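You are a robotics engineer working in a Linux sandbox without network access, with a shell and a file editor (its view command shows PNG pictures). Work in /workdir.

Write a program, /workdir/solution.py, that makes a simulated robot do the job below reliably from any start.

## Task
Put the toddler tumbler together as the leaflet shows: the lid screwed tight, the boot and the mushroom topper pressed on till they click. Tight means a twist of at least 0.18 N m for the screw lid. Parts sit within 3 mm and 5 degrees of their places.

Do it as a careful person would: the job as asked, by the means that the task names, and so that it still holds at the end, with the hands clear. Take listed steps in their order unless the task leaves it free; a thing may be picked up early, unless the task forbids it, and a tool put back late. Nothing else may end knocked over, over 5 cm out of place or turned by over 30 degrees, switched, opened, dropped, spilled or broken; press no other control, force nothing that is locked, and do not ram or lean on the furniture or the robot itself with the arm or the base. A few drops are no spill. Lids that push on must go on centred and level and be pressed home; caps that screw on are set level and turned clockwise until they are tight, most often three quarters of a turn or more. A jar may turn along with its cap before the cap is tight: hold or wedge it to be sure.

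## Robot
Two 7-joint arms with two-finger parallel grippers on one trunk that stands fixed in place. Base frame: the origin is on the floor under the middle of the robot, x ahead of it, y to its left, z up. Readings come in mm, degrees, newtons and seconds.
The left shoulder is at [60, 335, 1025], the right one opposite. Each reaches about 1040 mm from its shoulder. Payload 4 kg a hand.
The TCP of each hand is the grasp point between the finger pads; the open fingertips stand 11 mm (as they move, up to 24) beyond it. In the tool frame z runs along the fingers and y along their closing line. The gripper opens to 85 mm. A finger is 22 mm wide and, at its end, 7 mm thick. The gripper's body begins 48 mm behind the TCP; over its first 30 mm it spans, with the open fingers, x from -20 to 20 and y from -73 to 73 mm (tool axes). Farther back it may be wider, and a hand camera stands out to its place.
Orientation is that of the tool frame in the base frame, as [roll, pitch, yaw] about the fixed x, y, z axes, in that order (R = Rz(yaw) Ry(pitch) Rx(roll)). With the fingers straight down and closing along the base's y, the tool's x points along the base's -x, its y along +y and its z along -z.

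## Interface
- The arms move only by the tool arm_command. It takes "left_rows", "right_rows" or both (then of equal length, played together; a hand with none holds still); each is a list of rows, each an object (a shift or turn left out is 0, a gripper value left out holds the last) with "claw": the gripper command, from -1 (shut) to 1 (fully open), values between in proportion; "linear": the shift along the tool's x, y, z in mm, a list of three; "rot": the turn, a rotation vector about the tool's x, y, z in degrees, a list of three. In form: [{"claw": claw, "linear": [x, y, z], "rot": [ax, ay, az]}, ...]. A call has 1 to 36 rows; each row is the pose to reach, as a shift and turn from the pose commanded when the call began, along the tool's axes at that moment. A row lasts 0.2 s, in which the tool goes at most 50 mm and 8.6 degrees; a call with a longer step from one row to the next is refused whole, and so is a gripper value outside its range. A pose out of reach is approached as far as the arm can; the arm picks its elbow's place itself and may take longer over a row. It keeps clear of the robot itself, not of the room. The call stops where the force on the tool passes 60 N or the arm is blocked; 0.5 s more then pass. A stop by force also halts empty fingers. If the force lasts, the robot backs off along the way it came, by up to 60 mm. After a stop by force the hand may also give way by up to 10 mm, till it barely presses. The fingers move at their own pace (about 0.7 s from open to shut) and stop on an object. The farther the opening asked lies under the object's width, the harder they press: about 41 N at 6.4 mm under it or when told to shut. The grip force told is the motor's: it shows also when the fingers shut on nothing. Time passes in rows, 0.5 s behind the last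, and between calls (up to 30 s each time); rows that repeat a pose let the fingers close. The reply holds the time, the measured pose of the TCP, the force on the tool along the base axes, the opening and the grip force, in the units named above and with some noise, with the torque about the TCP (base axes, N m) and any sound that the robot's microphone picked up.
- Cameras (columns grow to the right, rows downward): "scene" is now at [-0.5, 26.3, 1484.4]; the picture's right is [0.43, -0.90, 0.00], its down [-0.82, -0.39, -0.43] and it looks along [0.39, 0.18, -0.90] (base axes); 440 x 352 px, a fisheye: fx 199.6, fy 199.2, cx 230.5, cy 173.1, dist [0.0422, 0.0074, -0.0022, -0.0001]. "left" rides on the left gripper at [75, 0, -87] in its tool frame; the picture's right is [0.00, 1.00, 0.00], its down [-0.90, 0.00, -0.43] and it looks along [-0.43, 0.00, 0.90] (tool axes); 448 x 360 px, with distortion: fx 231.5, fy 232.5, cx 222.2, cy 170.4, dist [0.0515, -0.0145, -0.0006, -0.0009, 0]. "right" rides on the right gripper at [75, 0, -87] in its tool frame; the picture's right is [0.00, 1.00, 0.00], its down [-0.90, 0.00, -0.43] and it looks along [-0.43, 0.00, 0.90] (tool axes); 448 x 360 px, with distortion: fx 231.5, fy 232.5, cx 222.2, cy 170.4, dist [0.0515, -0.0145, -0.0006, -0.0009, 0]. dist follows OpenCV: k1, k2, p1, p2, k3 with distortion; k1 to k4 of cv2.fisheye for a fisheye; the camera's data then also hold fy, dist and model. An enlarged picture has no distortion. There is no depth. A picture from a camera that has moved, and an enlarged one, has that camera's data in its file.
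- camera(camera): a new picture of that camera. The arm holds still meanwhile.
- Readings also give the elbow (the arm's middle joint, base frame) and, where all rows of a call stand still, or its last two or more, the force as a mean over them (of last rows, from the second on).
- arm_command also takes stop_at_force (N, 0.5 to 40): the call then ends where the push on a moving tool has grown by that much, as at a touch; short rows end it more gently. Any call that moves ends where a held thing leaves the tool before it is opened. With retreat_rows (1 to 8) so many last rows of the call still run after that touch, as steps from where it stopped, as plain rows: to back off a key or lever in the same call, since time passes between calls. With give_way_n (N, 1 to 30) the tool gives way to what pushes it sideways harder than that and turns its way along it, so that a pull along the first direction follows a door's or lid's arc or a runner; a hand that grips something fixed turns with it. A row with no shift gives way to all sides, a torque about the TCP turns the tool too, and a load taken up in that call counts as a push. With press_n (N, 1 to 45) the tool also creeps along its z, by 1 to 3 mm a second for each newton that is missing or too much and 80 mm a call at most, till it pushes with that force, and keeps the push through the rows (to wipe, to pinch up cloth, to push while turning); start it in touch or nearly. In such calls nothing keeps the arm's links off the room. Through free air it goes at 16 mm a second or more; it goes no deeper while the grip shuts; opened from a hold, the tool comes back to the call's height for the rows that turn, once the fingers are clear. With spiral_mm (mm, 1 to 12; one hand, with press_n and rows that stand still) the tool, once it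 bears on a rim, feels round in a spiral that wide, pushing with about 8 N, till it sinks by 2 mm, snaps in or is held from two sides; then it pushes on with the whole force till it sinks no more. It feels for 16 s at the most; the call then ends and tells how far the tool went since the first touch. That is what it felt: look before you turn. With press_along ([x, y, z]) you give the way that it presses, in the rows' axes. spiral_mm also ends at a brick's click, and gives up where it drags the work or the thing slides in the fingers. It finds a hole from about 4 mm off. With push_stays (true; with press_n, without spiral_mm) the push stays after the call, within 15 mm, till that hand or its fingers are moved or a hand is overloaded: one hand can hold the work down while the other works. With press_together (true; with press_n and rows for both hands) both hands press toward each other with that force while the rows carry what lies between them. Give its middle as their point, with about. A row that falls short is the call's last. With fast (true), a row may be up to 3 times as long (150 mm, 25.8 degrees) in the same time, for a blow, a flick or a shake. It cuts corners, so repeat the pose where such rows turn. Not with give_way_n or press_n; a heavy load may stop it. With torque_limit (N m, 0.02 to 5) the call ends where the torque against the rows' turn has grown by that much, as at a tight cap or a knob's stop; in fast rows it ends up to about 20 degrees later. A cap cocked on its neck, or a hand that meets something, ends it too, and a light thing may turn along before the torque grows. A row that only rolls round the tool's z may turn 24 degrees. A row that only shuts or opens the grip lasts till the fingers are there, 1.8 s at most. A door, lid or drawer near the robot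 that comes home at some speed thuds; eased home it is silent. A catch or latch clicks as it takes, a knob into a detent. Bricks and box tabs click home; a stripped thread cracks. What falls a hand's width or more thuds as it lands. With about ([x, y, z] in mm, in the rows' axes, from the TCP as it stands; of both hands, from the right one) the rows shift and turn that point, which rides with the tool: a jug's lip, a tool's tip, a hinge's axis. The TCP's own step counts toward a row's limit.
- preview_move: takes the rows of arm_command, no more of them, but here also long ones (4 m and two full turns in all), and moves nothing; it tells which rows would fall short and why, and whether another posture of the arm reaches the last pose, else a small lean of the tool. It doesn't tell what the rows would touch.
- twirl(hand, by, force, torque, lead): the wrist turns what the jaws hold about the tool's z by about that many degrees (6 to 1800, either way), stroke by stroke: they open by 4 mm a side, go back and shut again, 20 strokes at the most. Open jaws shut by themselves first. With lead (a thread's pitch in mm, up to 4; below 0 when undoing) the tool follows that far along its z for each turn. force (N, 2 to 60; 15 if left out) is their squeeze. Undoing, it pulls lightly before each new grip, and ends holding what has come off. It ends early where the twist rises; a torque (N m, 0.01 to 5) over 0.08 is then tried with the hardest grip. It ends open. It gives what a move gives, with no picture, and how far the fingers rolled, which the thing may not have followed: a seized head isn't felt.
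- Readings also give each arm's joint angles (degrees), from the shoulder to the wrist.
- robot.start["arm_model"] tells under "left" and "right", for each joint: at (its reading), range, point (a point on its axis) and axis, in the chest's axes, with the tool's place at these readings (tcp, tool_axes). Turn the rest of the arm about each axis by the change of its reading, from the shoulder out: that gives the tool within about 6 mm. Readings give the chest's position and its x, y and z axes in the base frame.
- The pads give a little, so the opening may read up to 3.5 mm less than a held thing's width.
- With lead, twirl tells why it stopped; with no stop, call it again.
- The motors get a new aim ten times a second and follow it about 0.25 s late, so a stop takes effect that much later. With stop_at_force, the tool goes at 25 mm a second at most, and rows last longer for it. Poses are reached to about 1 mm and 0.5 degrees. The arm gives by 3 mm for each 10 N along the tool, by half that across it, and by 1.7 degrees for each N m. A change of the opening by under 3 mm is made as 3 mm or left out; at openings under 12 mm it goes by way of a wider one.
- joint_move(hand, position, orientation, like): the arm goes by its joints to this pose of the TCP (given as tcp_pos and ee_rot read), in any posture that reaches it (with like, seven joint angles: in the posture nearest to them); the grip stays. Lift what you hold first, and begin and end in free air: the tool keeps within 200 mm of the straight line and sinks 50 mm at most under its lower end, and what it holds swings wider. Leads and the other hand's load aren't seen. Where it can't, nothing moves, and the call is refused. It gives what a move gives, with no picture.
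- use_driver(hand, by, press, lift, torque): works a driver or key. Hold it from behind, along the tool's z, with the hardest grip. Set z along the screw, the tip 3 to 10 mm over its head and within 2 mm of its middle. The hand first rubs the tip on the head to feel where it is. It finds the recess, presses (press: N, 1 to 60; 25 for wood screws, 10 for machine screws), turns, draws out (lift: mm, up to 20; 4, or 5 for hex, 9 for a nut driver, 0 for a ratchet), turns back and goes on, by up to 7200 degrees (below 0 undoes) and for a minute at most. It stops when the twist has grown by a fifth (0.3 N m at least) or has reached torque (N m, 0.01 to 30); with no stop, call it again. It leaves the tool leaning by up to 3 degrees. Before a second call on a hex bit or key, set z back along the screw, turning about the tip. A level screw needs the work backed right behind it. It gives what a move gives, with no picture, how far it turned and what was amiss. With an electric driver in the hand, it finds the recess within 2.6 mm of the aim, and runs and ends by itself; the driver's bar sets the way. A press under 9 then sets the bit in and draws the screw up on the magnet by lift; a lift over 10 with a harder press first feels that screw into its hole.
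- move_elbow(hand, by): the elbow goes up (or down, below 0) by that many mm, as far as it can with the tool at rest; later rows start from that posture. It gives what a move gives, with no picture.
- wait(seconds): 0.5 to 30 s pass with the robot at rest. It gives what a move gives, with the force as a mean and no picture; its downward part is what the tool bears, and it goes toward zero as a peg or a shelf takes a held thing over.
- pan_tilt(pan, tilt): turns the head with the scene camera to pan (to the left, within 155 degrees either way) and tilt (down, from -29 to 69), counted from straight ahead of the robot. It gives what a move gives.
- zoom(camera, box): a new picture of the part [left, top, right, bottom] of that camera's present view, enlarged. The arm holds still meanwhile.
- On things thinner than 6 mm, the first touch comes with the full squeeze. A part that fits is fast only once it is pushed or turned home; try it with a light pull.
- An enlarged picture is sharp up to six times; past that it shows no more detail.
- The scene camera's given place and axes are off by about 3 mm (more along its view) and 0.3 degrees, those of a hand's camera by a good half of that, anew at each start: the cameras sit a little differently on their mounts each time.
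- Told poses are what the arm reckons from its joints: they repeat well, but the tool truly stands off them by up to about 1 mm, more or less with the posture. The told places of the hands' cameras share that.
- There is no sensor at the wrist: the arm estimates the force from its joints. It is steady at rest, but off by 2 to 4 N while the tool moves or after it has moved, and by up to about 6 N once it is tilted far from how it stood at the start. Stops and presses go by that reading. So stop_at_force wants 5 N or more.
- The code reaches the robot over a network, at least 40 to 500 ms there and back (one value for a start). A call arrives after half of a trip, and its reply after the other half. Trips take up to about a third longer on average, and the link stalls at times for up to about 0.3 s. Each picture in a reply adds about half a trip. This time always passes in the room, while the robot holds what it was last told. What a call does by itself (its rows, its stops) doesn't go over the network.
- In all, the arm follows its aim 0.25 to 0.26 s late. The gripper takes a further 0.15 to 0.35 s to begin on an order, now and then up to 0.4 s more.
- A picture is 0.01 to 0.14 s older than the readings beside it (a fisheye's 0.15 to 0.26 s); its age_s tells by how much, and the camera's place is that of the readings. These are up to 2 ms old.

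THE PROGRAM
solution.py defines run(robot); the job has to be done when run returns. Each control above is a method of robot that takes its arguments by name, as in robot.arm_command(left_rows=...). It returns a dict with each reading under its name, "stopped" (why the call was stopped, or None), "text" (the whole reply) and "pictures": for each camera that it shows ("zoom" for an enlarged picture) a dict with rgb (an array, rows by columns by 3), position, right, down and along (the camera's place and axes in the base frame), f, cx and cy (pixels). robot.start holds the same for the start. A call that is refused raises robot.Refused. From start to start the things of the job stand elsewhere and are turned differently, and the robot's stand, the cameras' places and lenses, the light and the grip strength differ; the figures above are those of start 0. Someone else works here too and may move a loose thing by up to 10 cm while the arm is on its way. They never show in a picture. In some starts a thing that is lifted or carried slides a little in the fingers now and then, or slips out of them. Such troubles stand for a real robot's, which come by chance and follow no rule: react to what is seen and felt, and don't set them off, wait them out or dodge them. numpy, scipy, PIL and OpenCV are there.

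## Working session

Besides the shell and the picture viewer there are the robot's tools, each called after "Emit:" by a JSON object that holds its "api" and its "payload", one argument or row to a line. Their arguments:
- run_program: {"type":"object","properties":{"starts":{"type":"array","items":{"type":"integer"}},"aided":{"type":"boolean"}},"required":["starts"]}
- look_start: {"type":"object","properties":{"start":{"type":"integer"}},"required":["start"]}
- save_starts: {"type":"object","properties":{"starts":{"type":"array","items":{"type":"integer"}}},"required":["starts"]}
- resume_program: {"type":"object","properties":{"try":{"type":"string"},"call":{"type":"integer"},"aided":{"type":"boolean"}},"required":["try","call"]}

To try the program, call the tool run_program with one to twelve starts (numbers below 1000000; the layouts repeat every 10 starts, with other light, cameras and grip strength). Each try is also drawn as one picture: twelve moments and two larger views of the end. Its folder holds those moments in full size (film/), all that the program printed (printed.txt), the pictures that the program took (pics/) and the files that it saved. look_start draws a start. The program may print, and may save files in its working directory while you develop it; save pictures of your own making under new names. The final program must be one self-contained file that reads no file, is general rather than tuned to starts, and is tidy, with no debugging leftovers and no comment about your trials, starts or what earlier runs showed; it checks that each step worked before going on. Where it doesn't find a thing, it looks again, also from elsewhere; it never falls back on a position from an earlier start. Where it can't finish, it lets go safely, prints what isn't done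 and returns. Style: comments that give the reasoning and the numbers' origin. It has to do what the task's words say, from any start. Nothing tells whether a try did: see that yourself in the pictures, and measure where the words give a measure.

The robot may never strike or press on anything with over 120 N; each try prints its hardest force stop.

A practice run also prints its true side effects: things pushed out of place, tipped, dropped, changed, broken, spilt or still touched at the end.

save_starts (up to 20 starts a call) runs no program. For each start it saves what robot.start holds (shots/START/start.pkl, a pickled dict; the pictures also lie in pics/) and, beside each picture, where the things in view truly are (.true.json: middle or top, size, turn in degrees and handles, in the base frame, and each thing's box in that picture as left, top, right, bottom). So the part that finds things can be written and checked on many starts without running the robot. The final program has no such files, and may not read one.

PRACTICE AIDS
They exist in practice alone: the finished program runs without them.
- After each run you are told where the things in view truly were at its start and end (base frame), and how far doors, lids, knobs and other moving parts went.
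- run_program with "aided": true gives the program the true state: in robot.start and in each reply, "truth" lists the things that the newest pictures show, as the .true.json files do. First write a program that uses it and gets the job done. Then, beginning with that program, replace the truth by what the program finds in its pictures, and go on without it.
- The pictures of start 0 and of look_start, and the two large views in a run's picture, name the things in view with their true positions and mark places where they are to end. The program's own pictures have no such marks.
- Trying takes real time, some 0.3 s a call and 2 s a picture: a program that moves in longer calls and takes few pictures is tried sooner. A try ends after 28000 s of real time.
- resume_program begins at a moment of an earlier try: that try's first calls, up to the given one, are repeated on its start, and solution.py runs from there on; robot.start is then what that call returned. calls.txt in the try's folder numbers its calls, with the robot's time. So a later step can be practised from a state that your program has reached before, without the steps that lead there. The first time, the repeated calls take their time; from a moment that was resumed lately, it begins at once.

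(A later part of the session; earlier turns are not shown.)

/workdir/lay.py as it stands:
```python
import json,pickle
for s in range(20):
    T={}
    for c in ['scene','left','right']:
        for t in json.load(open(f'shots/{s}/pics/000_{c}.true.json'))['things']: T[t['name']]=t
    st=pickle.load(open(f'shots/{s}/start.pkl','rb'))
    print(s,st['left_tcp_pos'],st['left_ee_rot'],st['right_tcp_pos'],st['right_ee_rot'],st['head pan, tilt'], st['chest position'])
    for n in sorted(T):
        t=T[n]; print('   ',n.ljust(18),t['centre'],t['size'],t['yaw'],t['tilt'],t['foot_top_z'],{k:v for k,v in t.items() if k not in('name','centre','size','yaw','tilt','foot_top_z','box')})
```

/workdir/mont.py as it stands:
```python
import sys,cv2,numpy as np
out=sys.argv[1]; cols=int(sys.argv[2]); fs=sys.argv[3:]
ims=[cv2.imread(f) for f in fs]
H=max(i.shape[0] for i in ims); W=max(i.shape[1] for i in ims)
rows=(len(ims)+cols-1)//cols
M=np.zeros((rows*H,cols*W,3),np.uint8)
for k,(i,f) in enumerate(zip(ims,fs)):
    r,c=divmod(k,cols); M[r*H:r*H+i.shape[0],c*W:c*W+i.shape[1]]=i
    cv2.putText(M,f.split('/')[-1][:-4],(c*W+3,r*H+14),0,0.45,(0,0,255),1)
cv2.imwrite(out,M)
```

View /tmp/m1.png

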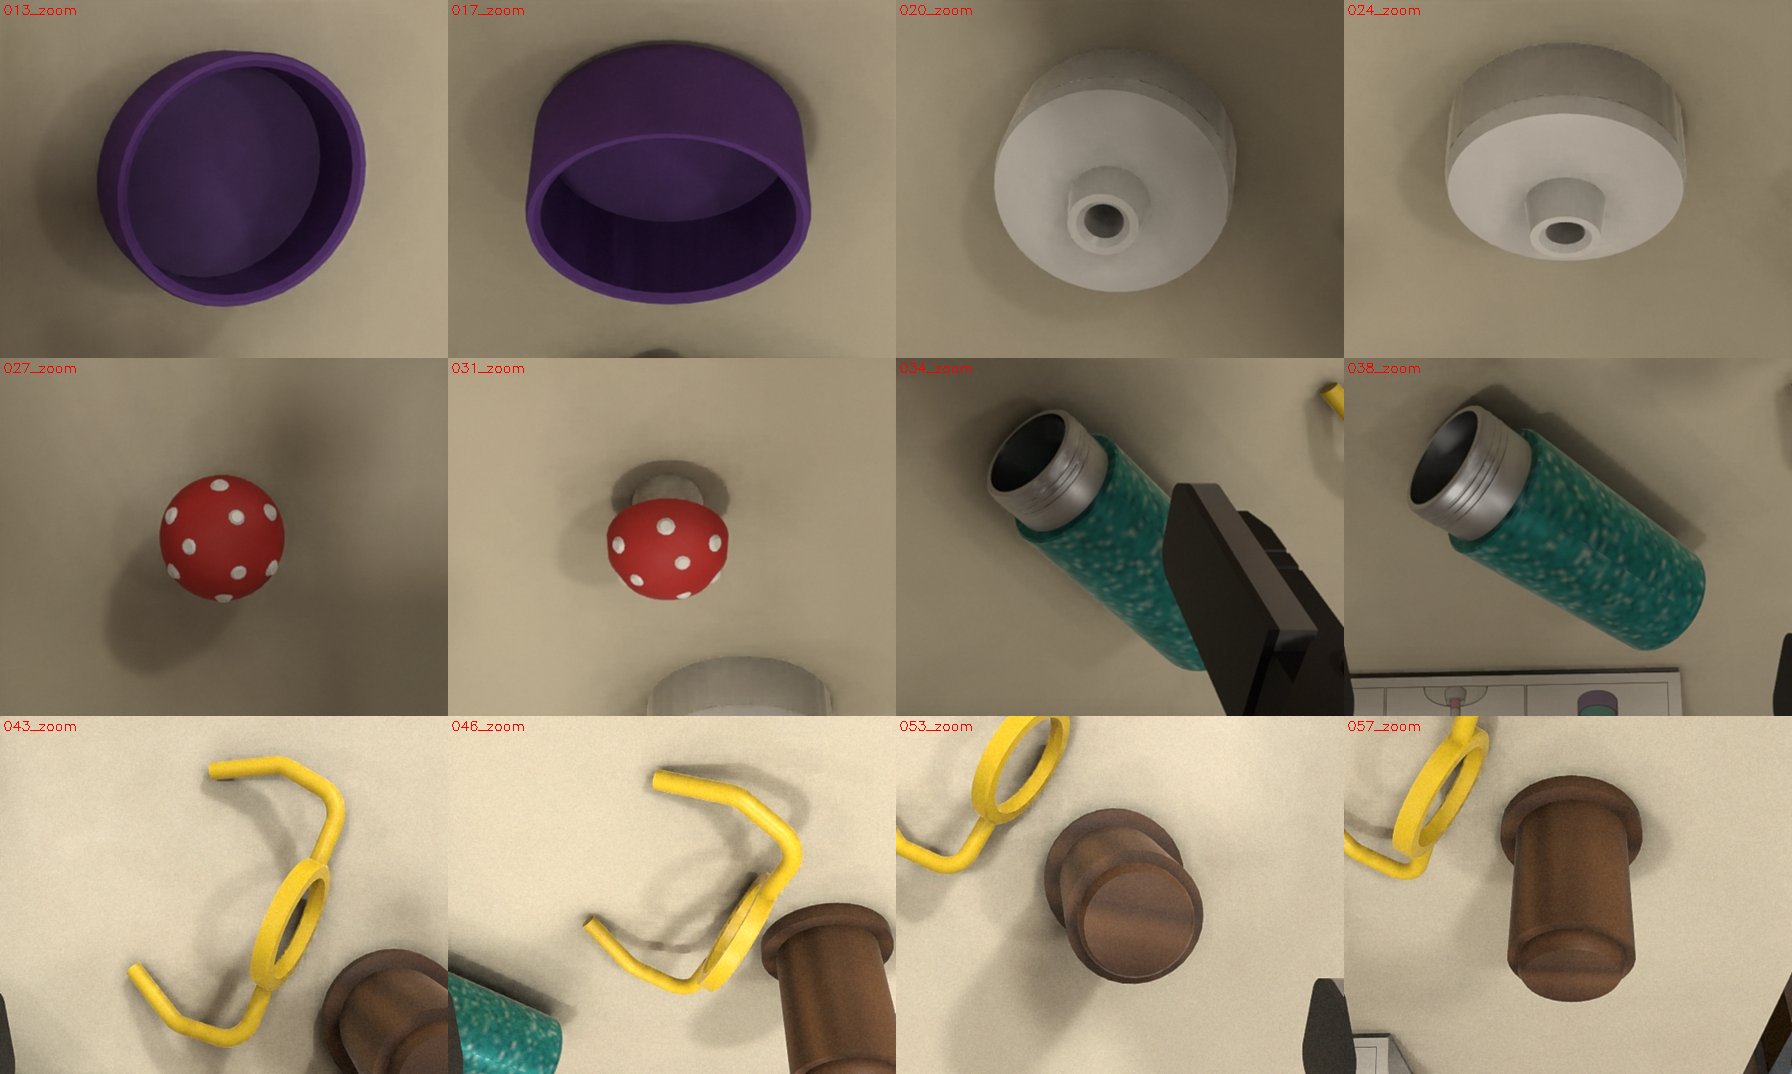

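View /workdir/start0/pics/000_scene.png

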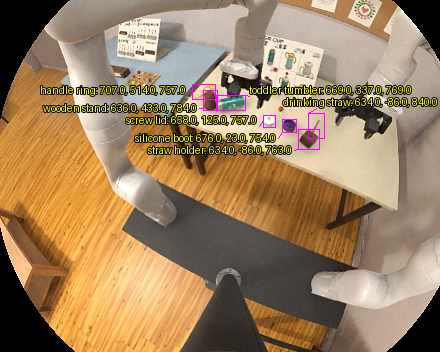

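```bash
cd /workdir && python3 mont.py /tmp/m2.png 4 runs/007_start5/pics/0{24,29,35}_zoom.png runs/008_start5/pics/0{68,72,78,82}_zoom.png runs/009_start5/pics/{106,115,116,131}_zoom.png runs/011_start5/pics/{144,147,153}_zoom.png runs/012_start5/pics/{177,180}_zoom.png; python3 mont.py /tmp/m3.png 4 runs/005_start4/pics/035_scene.png runs/005_start4/pics/03{6,7,8}_zoom.png; python3 lay.py | head -110
```

```text
0 [425.9, 173.3, 1065.5] [-180.0, 0.0, -180.0] [435.6, -147.1, 1109.5] [-179.9, 0.2, 179.9] [25.3, 64.4] [-0.0, -0.2, 1024.7]
    drinking straw     [634.0, -86.0, 840.0] [8.0, 8.0, 188.0] -112.0 0 [746.0, 934.0] {}
    handle ring        [707.0, 514.0, 757.0] [141.0, 62.0, 76.0] -19.0 67 [714.0, 800.0] {}
    mushroom topper    [763.0, 92.0, 753.0] [29.0, 29.0, 27.0] -12.0 0 [740.0, 767.0] {}
    screw lid          [658.0, 125.0, 757.0] [57.0, 57.0, 34.0] -112.0 0 [740.0, 774.0] {}
    silicone boot      [676.0, 23.0, 754.0] [66.0, 66.0, 28.0] 41.0 0 [740.0, 768.0] {}
    straw holder       [634.0, -86.0, 763.0] [60.0, 60.0, 46.0] -112.0 0 [740.0, 786.0] {}
    toddler tumbler    [669.0, 337.0, 769.0] [58.0, 58.0, 136.0] 132.0 90 [740.0, 798.0] {}
    wooden stand       [636.0, 433.0, 784.0] [72.0, 72.0, 89.0] -61.0 0 [740.0, 829.0] {}
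1 [456.2, 295.5, 1030.3] [180.0, 0.0, 179.9] [447.6, -103.0, 1083.9] [-180.0, 0.0, 180.0] [14.0, 25.2] [0.1, 0.1, 1024.8]
    drinking straw     [810.0, -143.0, 840.0] [8.0, 8.0, 188.0] -56.0 0 [746.0, 934.0] {}
    handle ring        [627.0, 337.0, 757.0] [141.0, 62.0, 76.0] -22.0 67 [714.0, 800.0] {}
    mushroom topper    [577.0, 36.0, 753.0] [29.0, 29.0, 27.0] -118.0 0 [740.0, 767.0] {}
    screw lid          [677.0, 58.0, 757.0] [57.0, 57.0, 34.0] -58.0 0 [740.0, 774.0] {}
    silicone boot      [569.0, 174.0, 754.0] [66.0, 66.0, 28.0] 10.0 0 [740.0, 768.0] {}
    toddler tumbler    [730.0, 199.0, 769.0] [58.0, 58.0, 136.0] -136.0 90 [740.0, 798.0] {}
    wooden stand       [690.0, 420.0, 784.0] [72.0, 72.0, 89.0] -90.0 0 [740.0, 829.0] {}
2 [449.1, 99.1, 1046.8] [180.0, 0.0, 179.9] [478.3, -257.8, 1059.4] [180.0, 0.0, 179.9] [21.7, 38.9] [-0.1, 0.0, 1024.8]
    drinking straw     [631.0, -103.0, 840.0] [8.0, 8.0, 188.0] -113.0 0 [746.0, 934.0] {}
    handle ring        [781.0, 54.0, 757.0] [141.0, 62.0, 76.0] 80.0 67 [714.0, 800.0] {}
    mushroom topper    [716.0, -107.0, 753.0] [29.0, 29.0, 27.0] 72.0 0 [740.0, 767.0] {}
    screw lid          [714.0, -191.0, 757.0] [57.0, 57.0, 34.0] -82.0 0 [740.0, 774.0] {}
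    silicone boot      [565.0, 39.0, 754.0] [66.0, 66.0, 28.0] 55.0 0 [740.0, 768.0] {}
    straw holder       [631.0, -103.0, 763.0] [60.0, 60.0, 46.0] -113.0 0 [740.0, 786.0] {}
    toddler tumbler    [692.0, 209.0, 769.0] [58.0, 58.0, 136.0] 174.0 90 [740.0, 798.0] {}
    wooden stand       [690.0, 370.0, 784.0] [72.0, 72.0, 89.0] -90.0 0 [740.0, 829.0] {}
3 [405.7, 216.1, 1093.4] [-180.0, 0.0, 180.0] [423.8, -180.0, 1083.8] [179.8, 0.0, 179.9] [3.6, 38.9] [0.2, 0.0, 1024.8]
    drinking straw     [602.0, -64.0, 840.0] [8.0, 8.0, 188.0] -53.0 0 [746.0, 934.0] {}
    handle ring        [764.0, 201.0, 757.0] [141.0, 62.0, 76.0] 91.0 67 [714.0, 800.0] {}
    mushroom topper    [695.0, 58.0, 753.0] [29.0, 29.0, 27.0] 120.0 0 [740.0, 767.0] {}
    screw lid          [806.0, 25.0, 757.0] [57.0, 57.0, 34.0] -90.0 0 [740.0, 774.0] {}
    silicone boot      [572.0, 46.0, 754.0] [66.0, 66.0, 28.0] -37.0 0 [740.0, 768.0] {}
    straw holder       [601.0, -64.0, 763.0] [60.0, 60.0, 46.0] -53.0 0 [740.0, 786.0] {}
    toddler tumbler    [680.0, 225.0, 769.0] [58.0, 58.0, 136.0] -87.0 90 [740.0, 798.0] {}
4 [518.0, 163.0, 1025.6] [-180.0, 0.0, 180.0] [500.9, -210.9, 1018.5] [180.0, 0.0, 179.9] [19.2, 51.8] [-0.0, 0.0, 1024.8]
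    drinking straw     [715.0, -118.0, 840.0] [8.0, 8.0, 188.0] -60.0 0 [746.0, 934.0] {}
    handle ring        [597.0, 313.0, 757.0] [141.0, 62.0, 76.0] 111.0 67 [714.0, 800.0] {}
    mushroom topper    [754.0, 27.0, 753.0] [29.0, 29.0, 27.0] 85.0 0 [740.0, 767.0] {}
    screw lid          [617.0, -146.0, 757.0] [57.0, 57.0, 34.0] -109.0 0 [740.0, 774.0] {}
    silicone boot      [643.0, 6.0, 754.0] [66.0, 66.0, 28.0] 7.0 0 [740.0, 768.0] {}
    straw holder       [715.0, -118.0, 763.0] [60.0, 60.0, 46.0] -60.0 0 [740.0, 786.0] {}
    toddler tumbler    [612.0, 161.0, 769.0] [58.0, 58.0, 136.0] -64.0 90 [740.0, 798.0] {}
    wooden stand       [586.0, 308.0, 784.0] [72.0, 72.0, 89.0] -117.0 0 [740.0, 829.0] {}
5 [429.4, 164.4, 1087.6] [-179.9, 0.0, 179.9] [488.5, -238.3, 1014.5] [-180.0, 0.1, 179.9] [-5.9, 48.5] [-0.1, 0.1, 1024.8]
    drinking straw     [700.0, -189.0, 840.0] [8.0, 8.0, 188.0] -83.0 0 [746.0, 934.0] {}
    handle ring        [555.0, 283.0, 757.0] [141.0, 62.0, 76.0] -146.0 67 [714.0, 800.0] {}
    mushroom topper    [750.0, 53.0, 753.0] [29.0, 29.0, 27.0] 45.0 0 [740.0, 767.0] {}
    screw lid          [646.0, 60.0, 757.0] [57.0, 57.0, 34.0] 110.0 0 [740.0, 774.0] {}
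    silicone boot      [593.0, -51.0, 754.0] [66.0, 66.0, 28.0] -89.0 0 [740.0, 768.0] {}
    straw holder       [700.0, -189.0, 763.0] [60.0, 60.0, 46.0] -83.0 0 [740.0, 786.0] {}
    toddler tumbler    [709.0, 286.0, 769.0] [58.0, 58.0, 136.0] 76.0 90 [740.0, 798.0] {}
6 [497.2, 219.8, 1002.4] [-180.0, 0.0, -180.0] [496.6, -220.1, 1036.5] [-180.0, 0.0, 180.0] [-15.5, 57.2] [-0.0, 0.0, 1024.8]
    drinking straw     [626.0, -154.0, 840.0] [8.0, 8.0, 188.0] -89.0 0 [746.0, 934.0] {}
    handle ring        [647.0, 340.0, 757.0] [141.0, 62.0, 76.0] -169.0 67 [714.0, 800.0] {}
    mushroom topper    [680.0, 222.0, 753.0] [29.0, 29.0, 27.0] -131.0 0 [740.0, 767.0] {}
    screw lid          [838.0, 174.0, 757.0] [57.0, 57.0, 34.0] 3.0 0 [740.0, 774.0] {}
    silicone boot      [600.0, 43.0, 754.0] [66.0, 66.0, 28.0] 97.0 0 [740.0, 768.0] {}
    straw holder       [626.0, -154.0, 763.0] [60.0, 60.0, 46.0] -89.0 0 [740.0, 786.0] {}
    toddler tumbler    [688.0, -57.0, 769.0] [58.0, 58.0, 136.0] 4.0 90 [740.0, 798.0] {}
    wooden stand       [597.0, 434.0, 784.0] [72.0, 72.0, 89.0] -113.0 0 [740.0, 829.0] {}
7 [481.8, 250.5, 1046.6] [180.0, 0.0, 179.9] [498.8, -217.2, 1060.7] [179.9, 0.1, 179.9] [26.7, 35.9] [0.1, 0.1, 1024.7]
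    drinking straw     [734.0, -103.0, 840.0] [8.0, 8.0, 188.0] -94.0 0 [746.0, 934.0] {}
    handle ring        [590.0, 311.0, 757.0] [141.0, 62.0, 76.0] -146.0 67 [714.0, 800.0] {}
    mushroom topper    [690.0, 158.0, 753.0] [29.0, 29.0, 27.0] -47.0 0 [740.0, 767.0] {}
    screw lid          [562.0, 109.0, 757.0] [57.0, 57.0, 34.0] 93.0 0 [740.0, 774.0] {}
    silicone boot      [606.0, 10.0, 754.0] [66.0, 66.0, 28.0] 113.0 0 [740.0, 768.0] {}
    straw holder       [734.0, -103.0, 763.0] [60.0, 60.0, 46.0] -94.0 0 [740.0, 786.0] {}
    toddler tumbler    [727.0, 29.0, 769.0] [58.0, 58.0, 136.0] -121.0 90 [740.0, 798.0] {}
    wooden stand       [690.0, 420.0, 784.0] [72.0, 72.0, 89.0] -90.0 0 [740.0, 829.0] {}
8 [315.0, 567.5, 1062.9] [-180.0, 0.0, 180.0] [510.0, -186.7, 1024.5] [-180.0, 0.1, 180.0] [19.8, 46.4] [-0.1, -0.1, 1024.7]
    drinking straw     [714.0, -169.0, 840.0] [8.0, 8.0, 188.0] -94.0 0 [746.0, 934.0] {}
    handle ring        [555.0, 270.0, 757.0] [141.0, 62.0, 76.0] -155.0 67 [714.0, 800.0] {}
    mushroom topper    [816.0, 201.0, 753.0] [29.0, 29.0, 27.0] 23.0 0 [740.0, 767.0] {}
    screw lid          [709.0, 119.0, 757.0] [57.0, 57.0, 34.0] 141.0 0 [740.0, 774.0] {}
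    silicone boot      [623.0, 10.0, 754.0] [66.0, 66.0, 28.0] 119.0 0 [740.0, 768.0] {}
    straw holder       [714.0, -169.0, 763.0] [60.0, 60.0, 46.0] -94.0 0 [740.0, 786.0] {}
    toddler tumbler    [745.0, 294.0, 769.0] [58.0, 58.0, 136.0] 15.0 90 [740.0, 798.0] {}
9 [431.4, 159.9, 1103.8] [-180.0, 0.0, -180.0] [463.6, -284.2, 1022.9] [179.9, 0.1, 179.9] [29.5, 43.2] [0.1, -0.2, 1024.6]
    drinking straw     [724.0, -126.0, 840.0] [8.0, 8.0, 188.0] -117.0 0 [746.0, 934.0] {}
    handle ring        [609.0, 245.0, 757.0] [141.0, 62.0, 76.0] 128.0 67 [714.0, 800.0] {}
    mushroom topper    [632.0, 125.0, 753.0] [29.0, 29.0, 27.0] 124.0 0 [740.0, 767.0] {}
    screw lid          [580.0, -160.0, 757.0] [57.0, 57.0, 34.0] -13.0 0 [740.0, 774.0] {}
    silicone boot      [624.0, 2.0, 754.0] [66.0, 66.0, 28.0] 113.0 0 [740.0, 768.0] {}
    straw holder       [724.0, -125.0, 763.0] [60.0, 60.0, 46.0] -117.0 0 [740.0, 786.0] {}
    toddler tumbler    [764.0, 0.0, 769.0] [58.0, 58.0, 136.0] -42.0 90 [740.0, 798.0] {}
10 [428.1, 167.6, 1088.8] [-180.0, 0.0, -180.0] [520.2, -159.5, 1038.8] [-180.0, 0.1, 179.7] [2.9, 54.9] [0.0, -0.2, 1024.7]
    drinking straw     [634.0, -86.0, 840.0] [8.0, 8.0, 188.0] -112.0 0 [746.0, 934.0] {}
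    handle ring        [708.0, 514.0, 757.0] [141.0, 62.0, 76.0] -19.0 67 [714.0, 800.0] {}
    mushroom topper    [763.0, 92.0, 753.0] [29.0, 29.0, 27.0] -12.0 0 [740.0, 767.0] {}
    screw lid          [658.0, 124.0, 757.0] [57.0, 57.0, 34.0] -112.0 0 [740.0, 774.0] {}
    silicone boot      [676.0, 23.0, 754.0] [66.0, 66.0, 28.0] 41.0 0 [740.0, 768.0] {}
    straw holder       [634.0, -86.0, 763.0] [60.0, 60.0, 46.0] -112.0 0 [740.0, 786.0] {}
    toddler tumbler    [669.0, 337.0, 769.0] [58.0, 58.0, 136.0] 132.0 90 [740.0, 798.0] {}
11 [488.7, 310.0, 1058.3] [-180.0, 0.1, 180.0] [500.6, -211.2, 1012.7] [180.0, 0.0, 180.0] [27.2, 39.8] [0.1, -0.0, 1024.7]
    drinking straw     [810.0, -143.0, 840.0] [8.0, 8.0, 188.0] -56.0 0 [746.0, 934.0] {}
    handle ring        [627.0, 337.0, 757.0] [141.0, 62.0, 76.0] -22.0 67 [714.0, 800.0] {}
    mushroom topper    [577.0, 36.0, 753.0] [29.0, 29.0, 27.0] -118.0 0 [740.0, 767.0] {}
    screw lid          [677.0, 58.0, 757.0] [57.0, 57.0, 34.0] -58.0 0 [740.0, 774.0] {}
    silicone boot      [569.0, 174.0, 754.0] [66.0, 66.0, 28.0] 10.0 0 [740.0, 768.0] {}
    straw holder       [810.0, -143.0, 763.0] [60.0, 60.0, 46.0] -56.0 0 [740.0, 786.0] {}
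    toddler tumbler    [730.0, 199.0, 769.0] [58.0, 58.0, 136.0] -136.0 90 [740.0, 798.0] {}
    wooden stand       [690.0, 420.0, 784.0] [72.0, 72.0, 89.0] -90.0 0 [740.0, 829.0] {}
12 [447.7, 103.7, 1109.8] [-180.0, -0.1, 179.9] [494.4, -225.2, 1007.9] [-180.0, 0.0, 179.9] [0.5, 28.5] [0.0, -0.1, 1024.7]
    drinking straw     [631.0, -103.0, 840.0] [8.0, 8.0, 188.0] -113.0 0 [746.0, 934.0] {}
    handle ring        [781.0, 54.0, 757.0] [141.0, 62.0, 76.0] 80.0 67 [714.0, 800.0] {}
    mushroom topper    [716.0, -107.0, 753.0] [29.0, 29.0, 27.0] 72.0 0 [740.0, 767.0] {}
    screw lid          [714.0, -191.0, 757.0] [57.0, 57.0, 34.0] -82.0 0 [740.0, 774.0] {}
    silicone boot      [565.0, 39.0, 754.0] [66.0, 66.0, 28.0] 55.0 0 [740.0, 768.0] {}
    straw holder       [631.0, -103.0, 763.0] [60.0, 60.0, 46.0] -113.0 0 [740.0, 786.0] {}
    toddler tumbler    [692.0, 209.0, 769.0] [58.0, 58.0, 136.0] 174.0 90 [740.0, 798.0] {}
```

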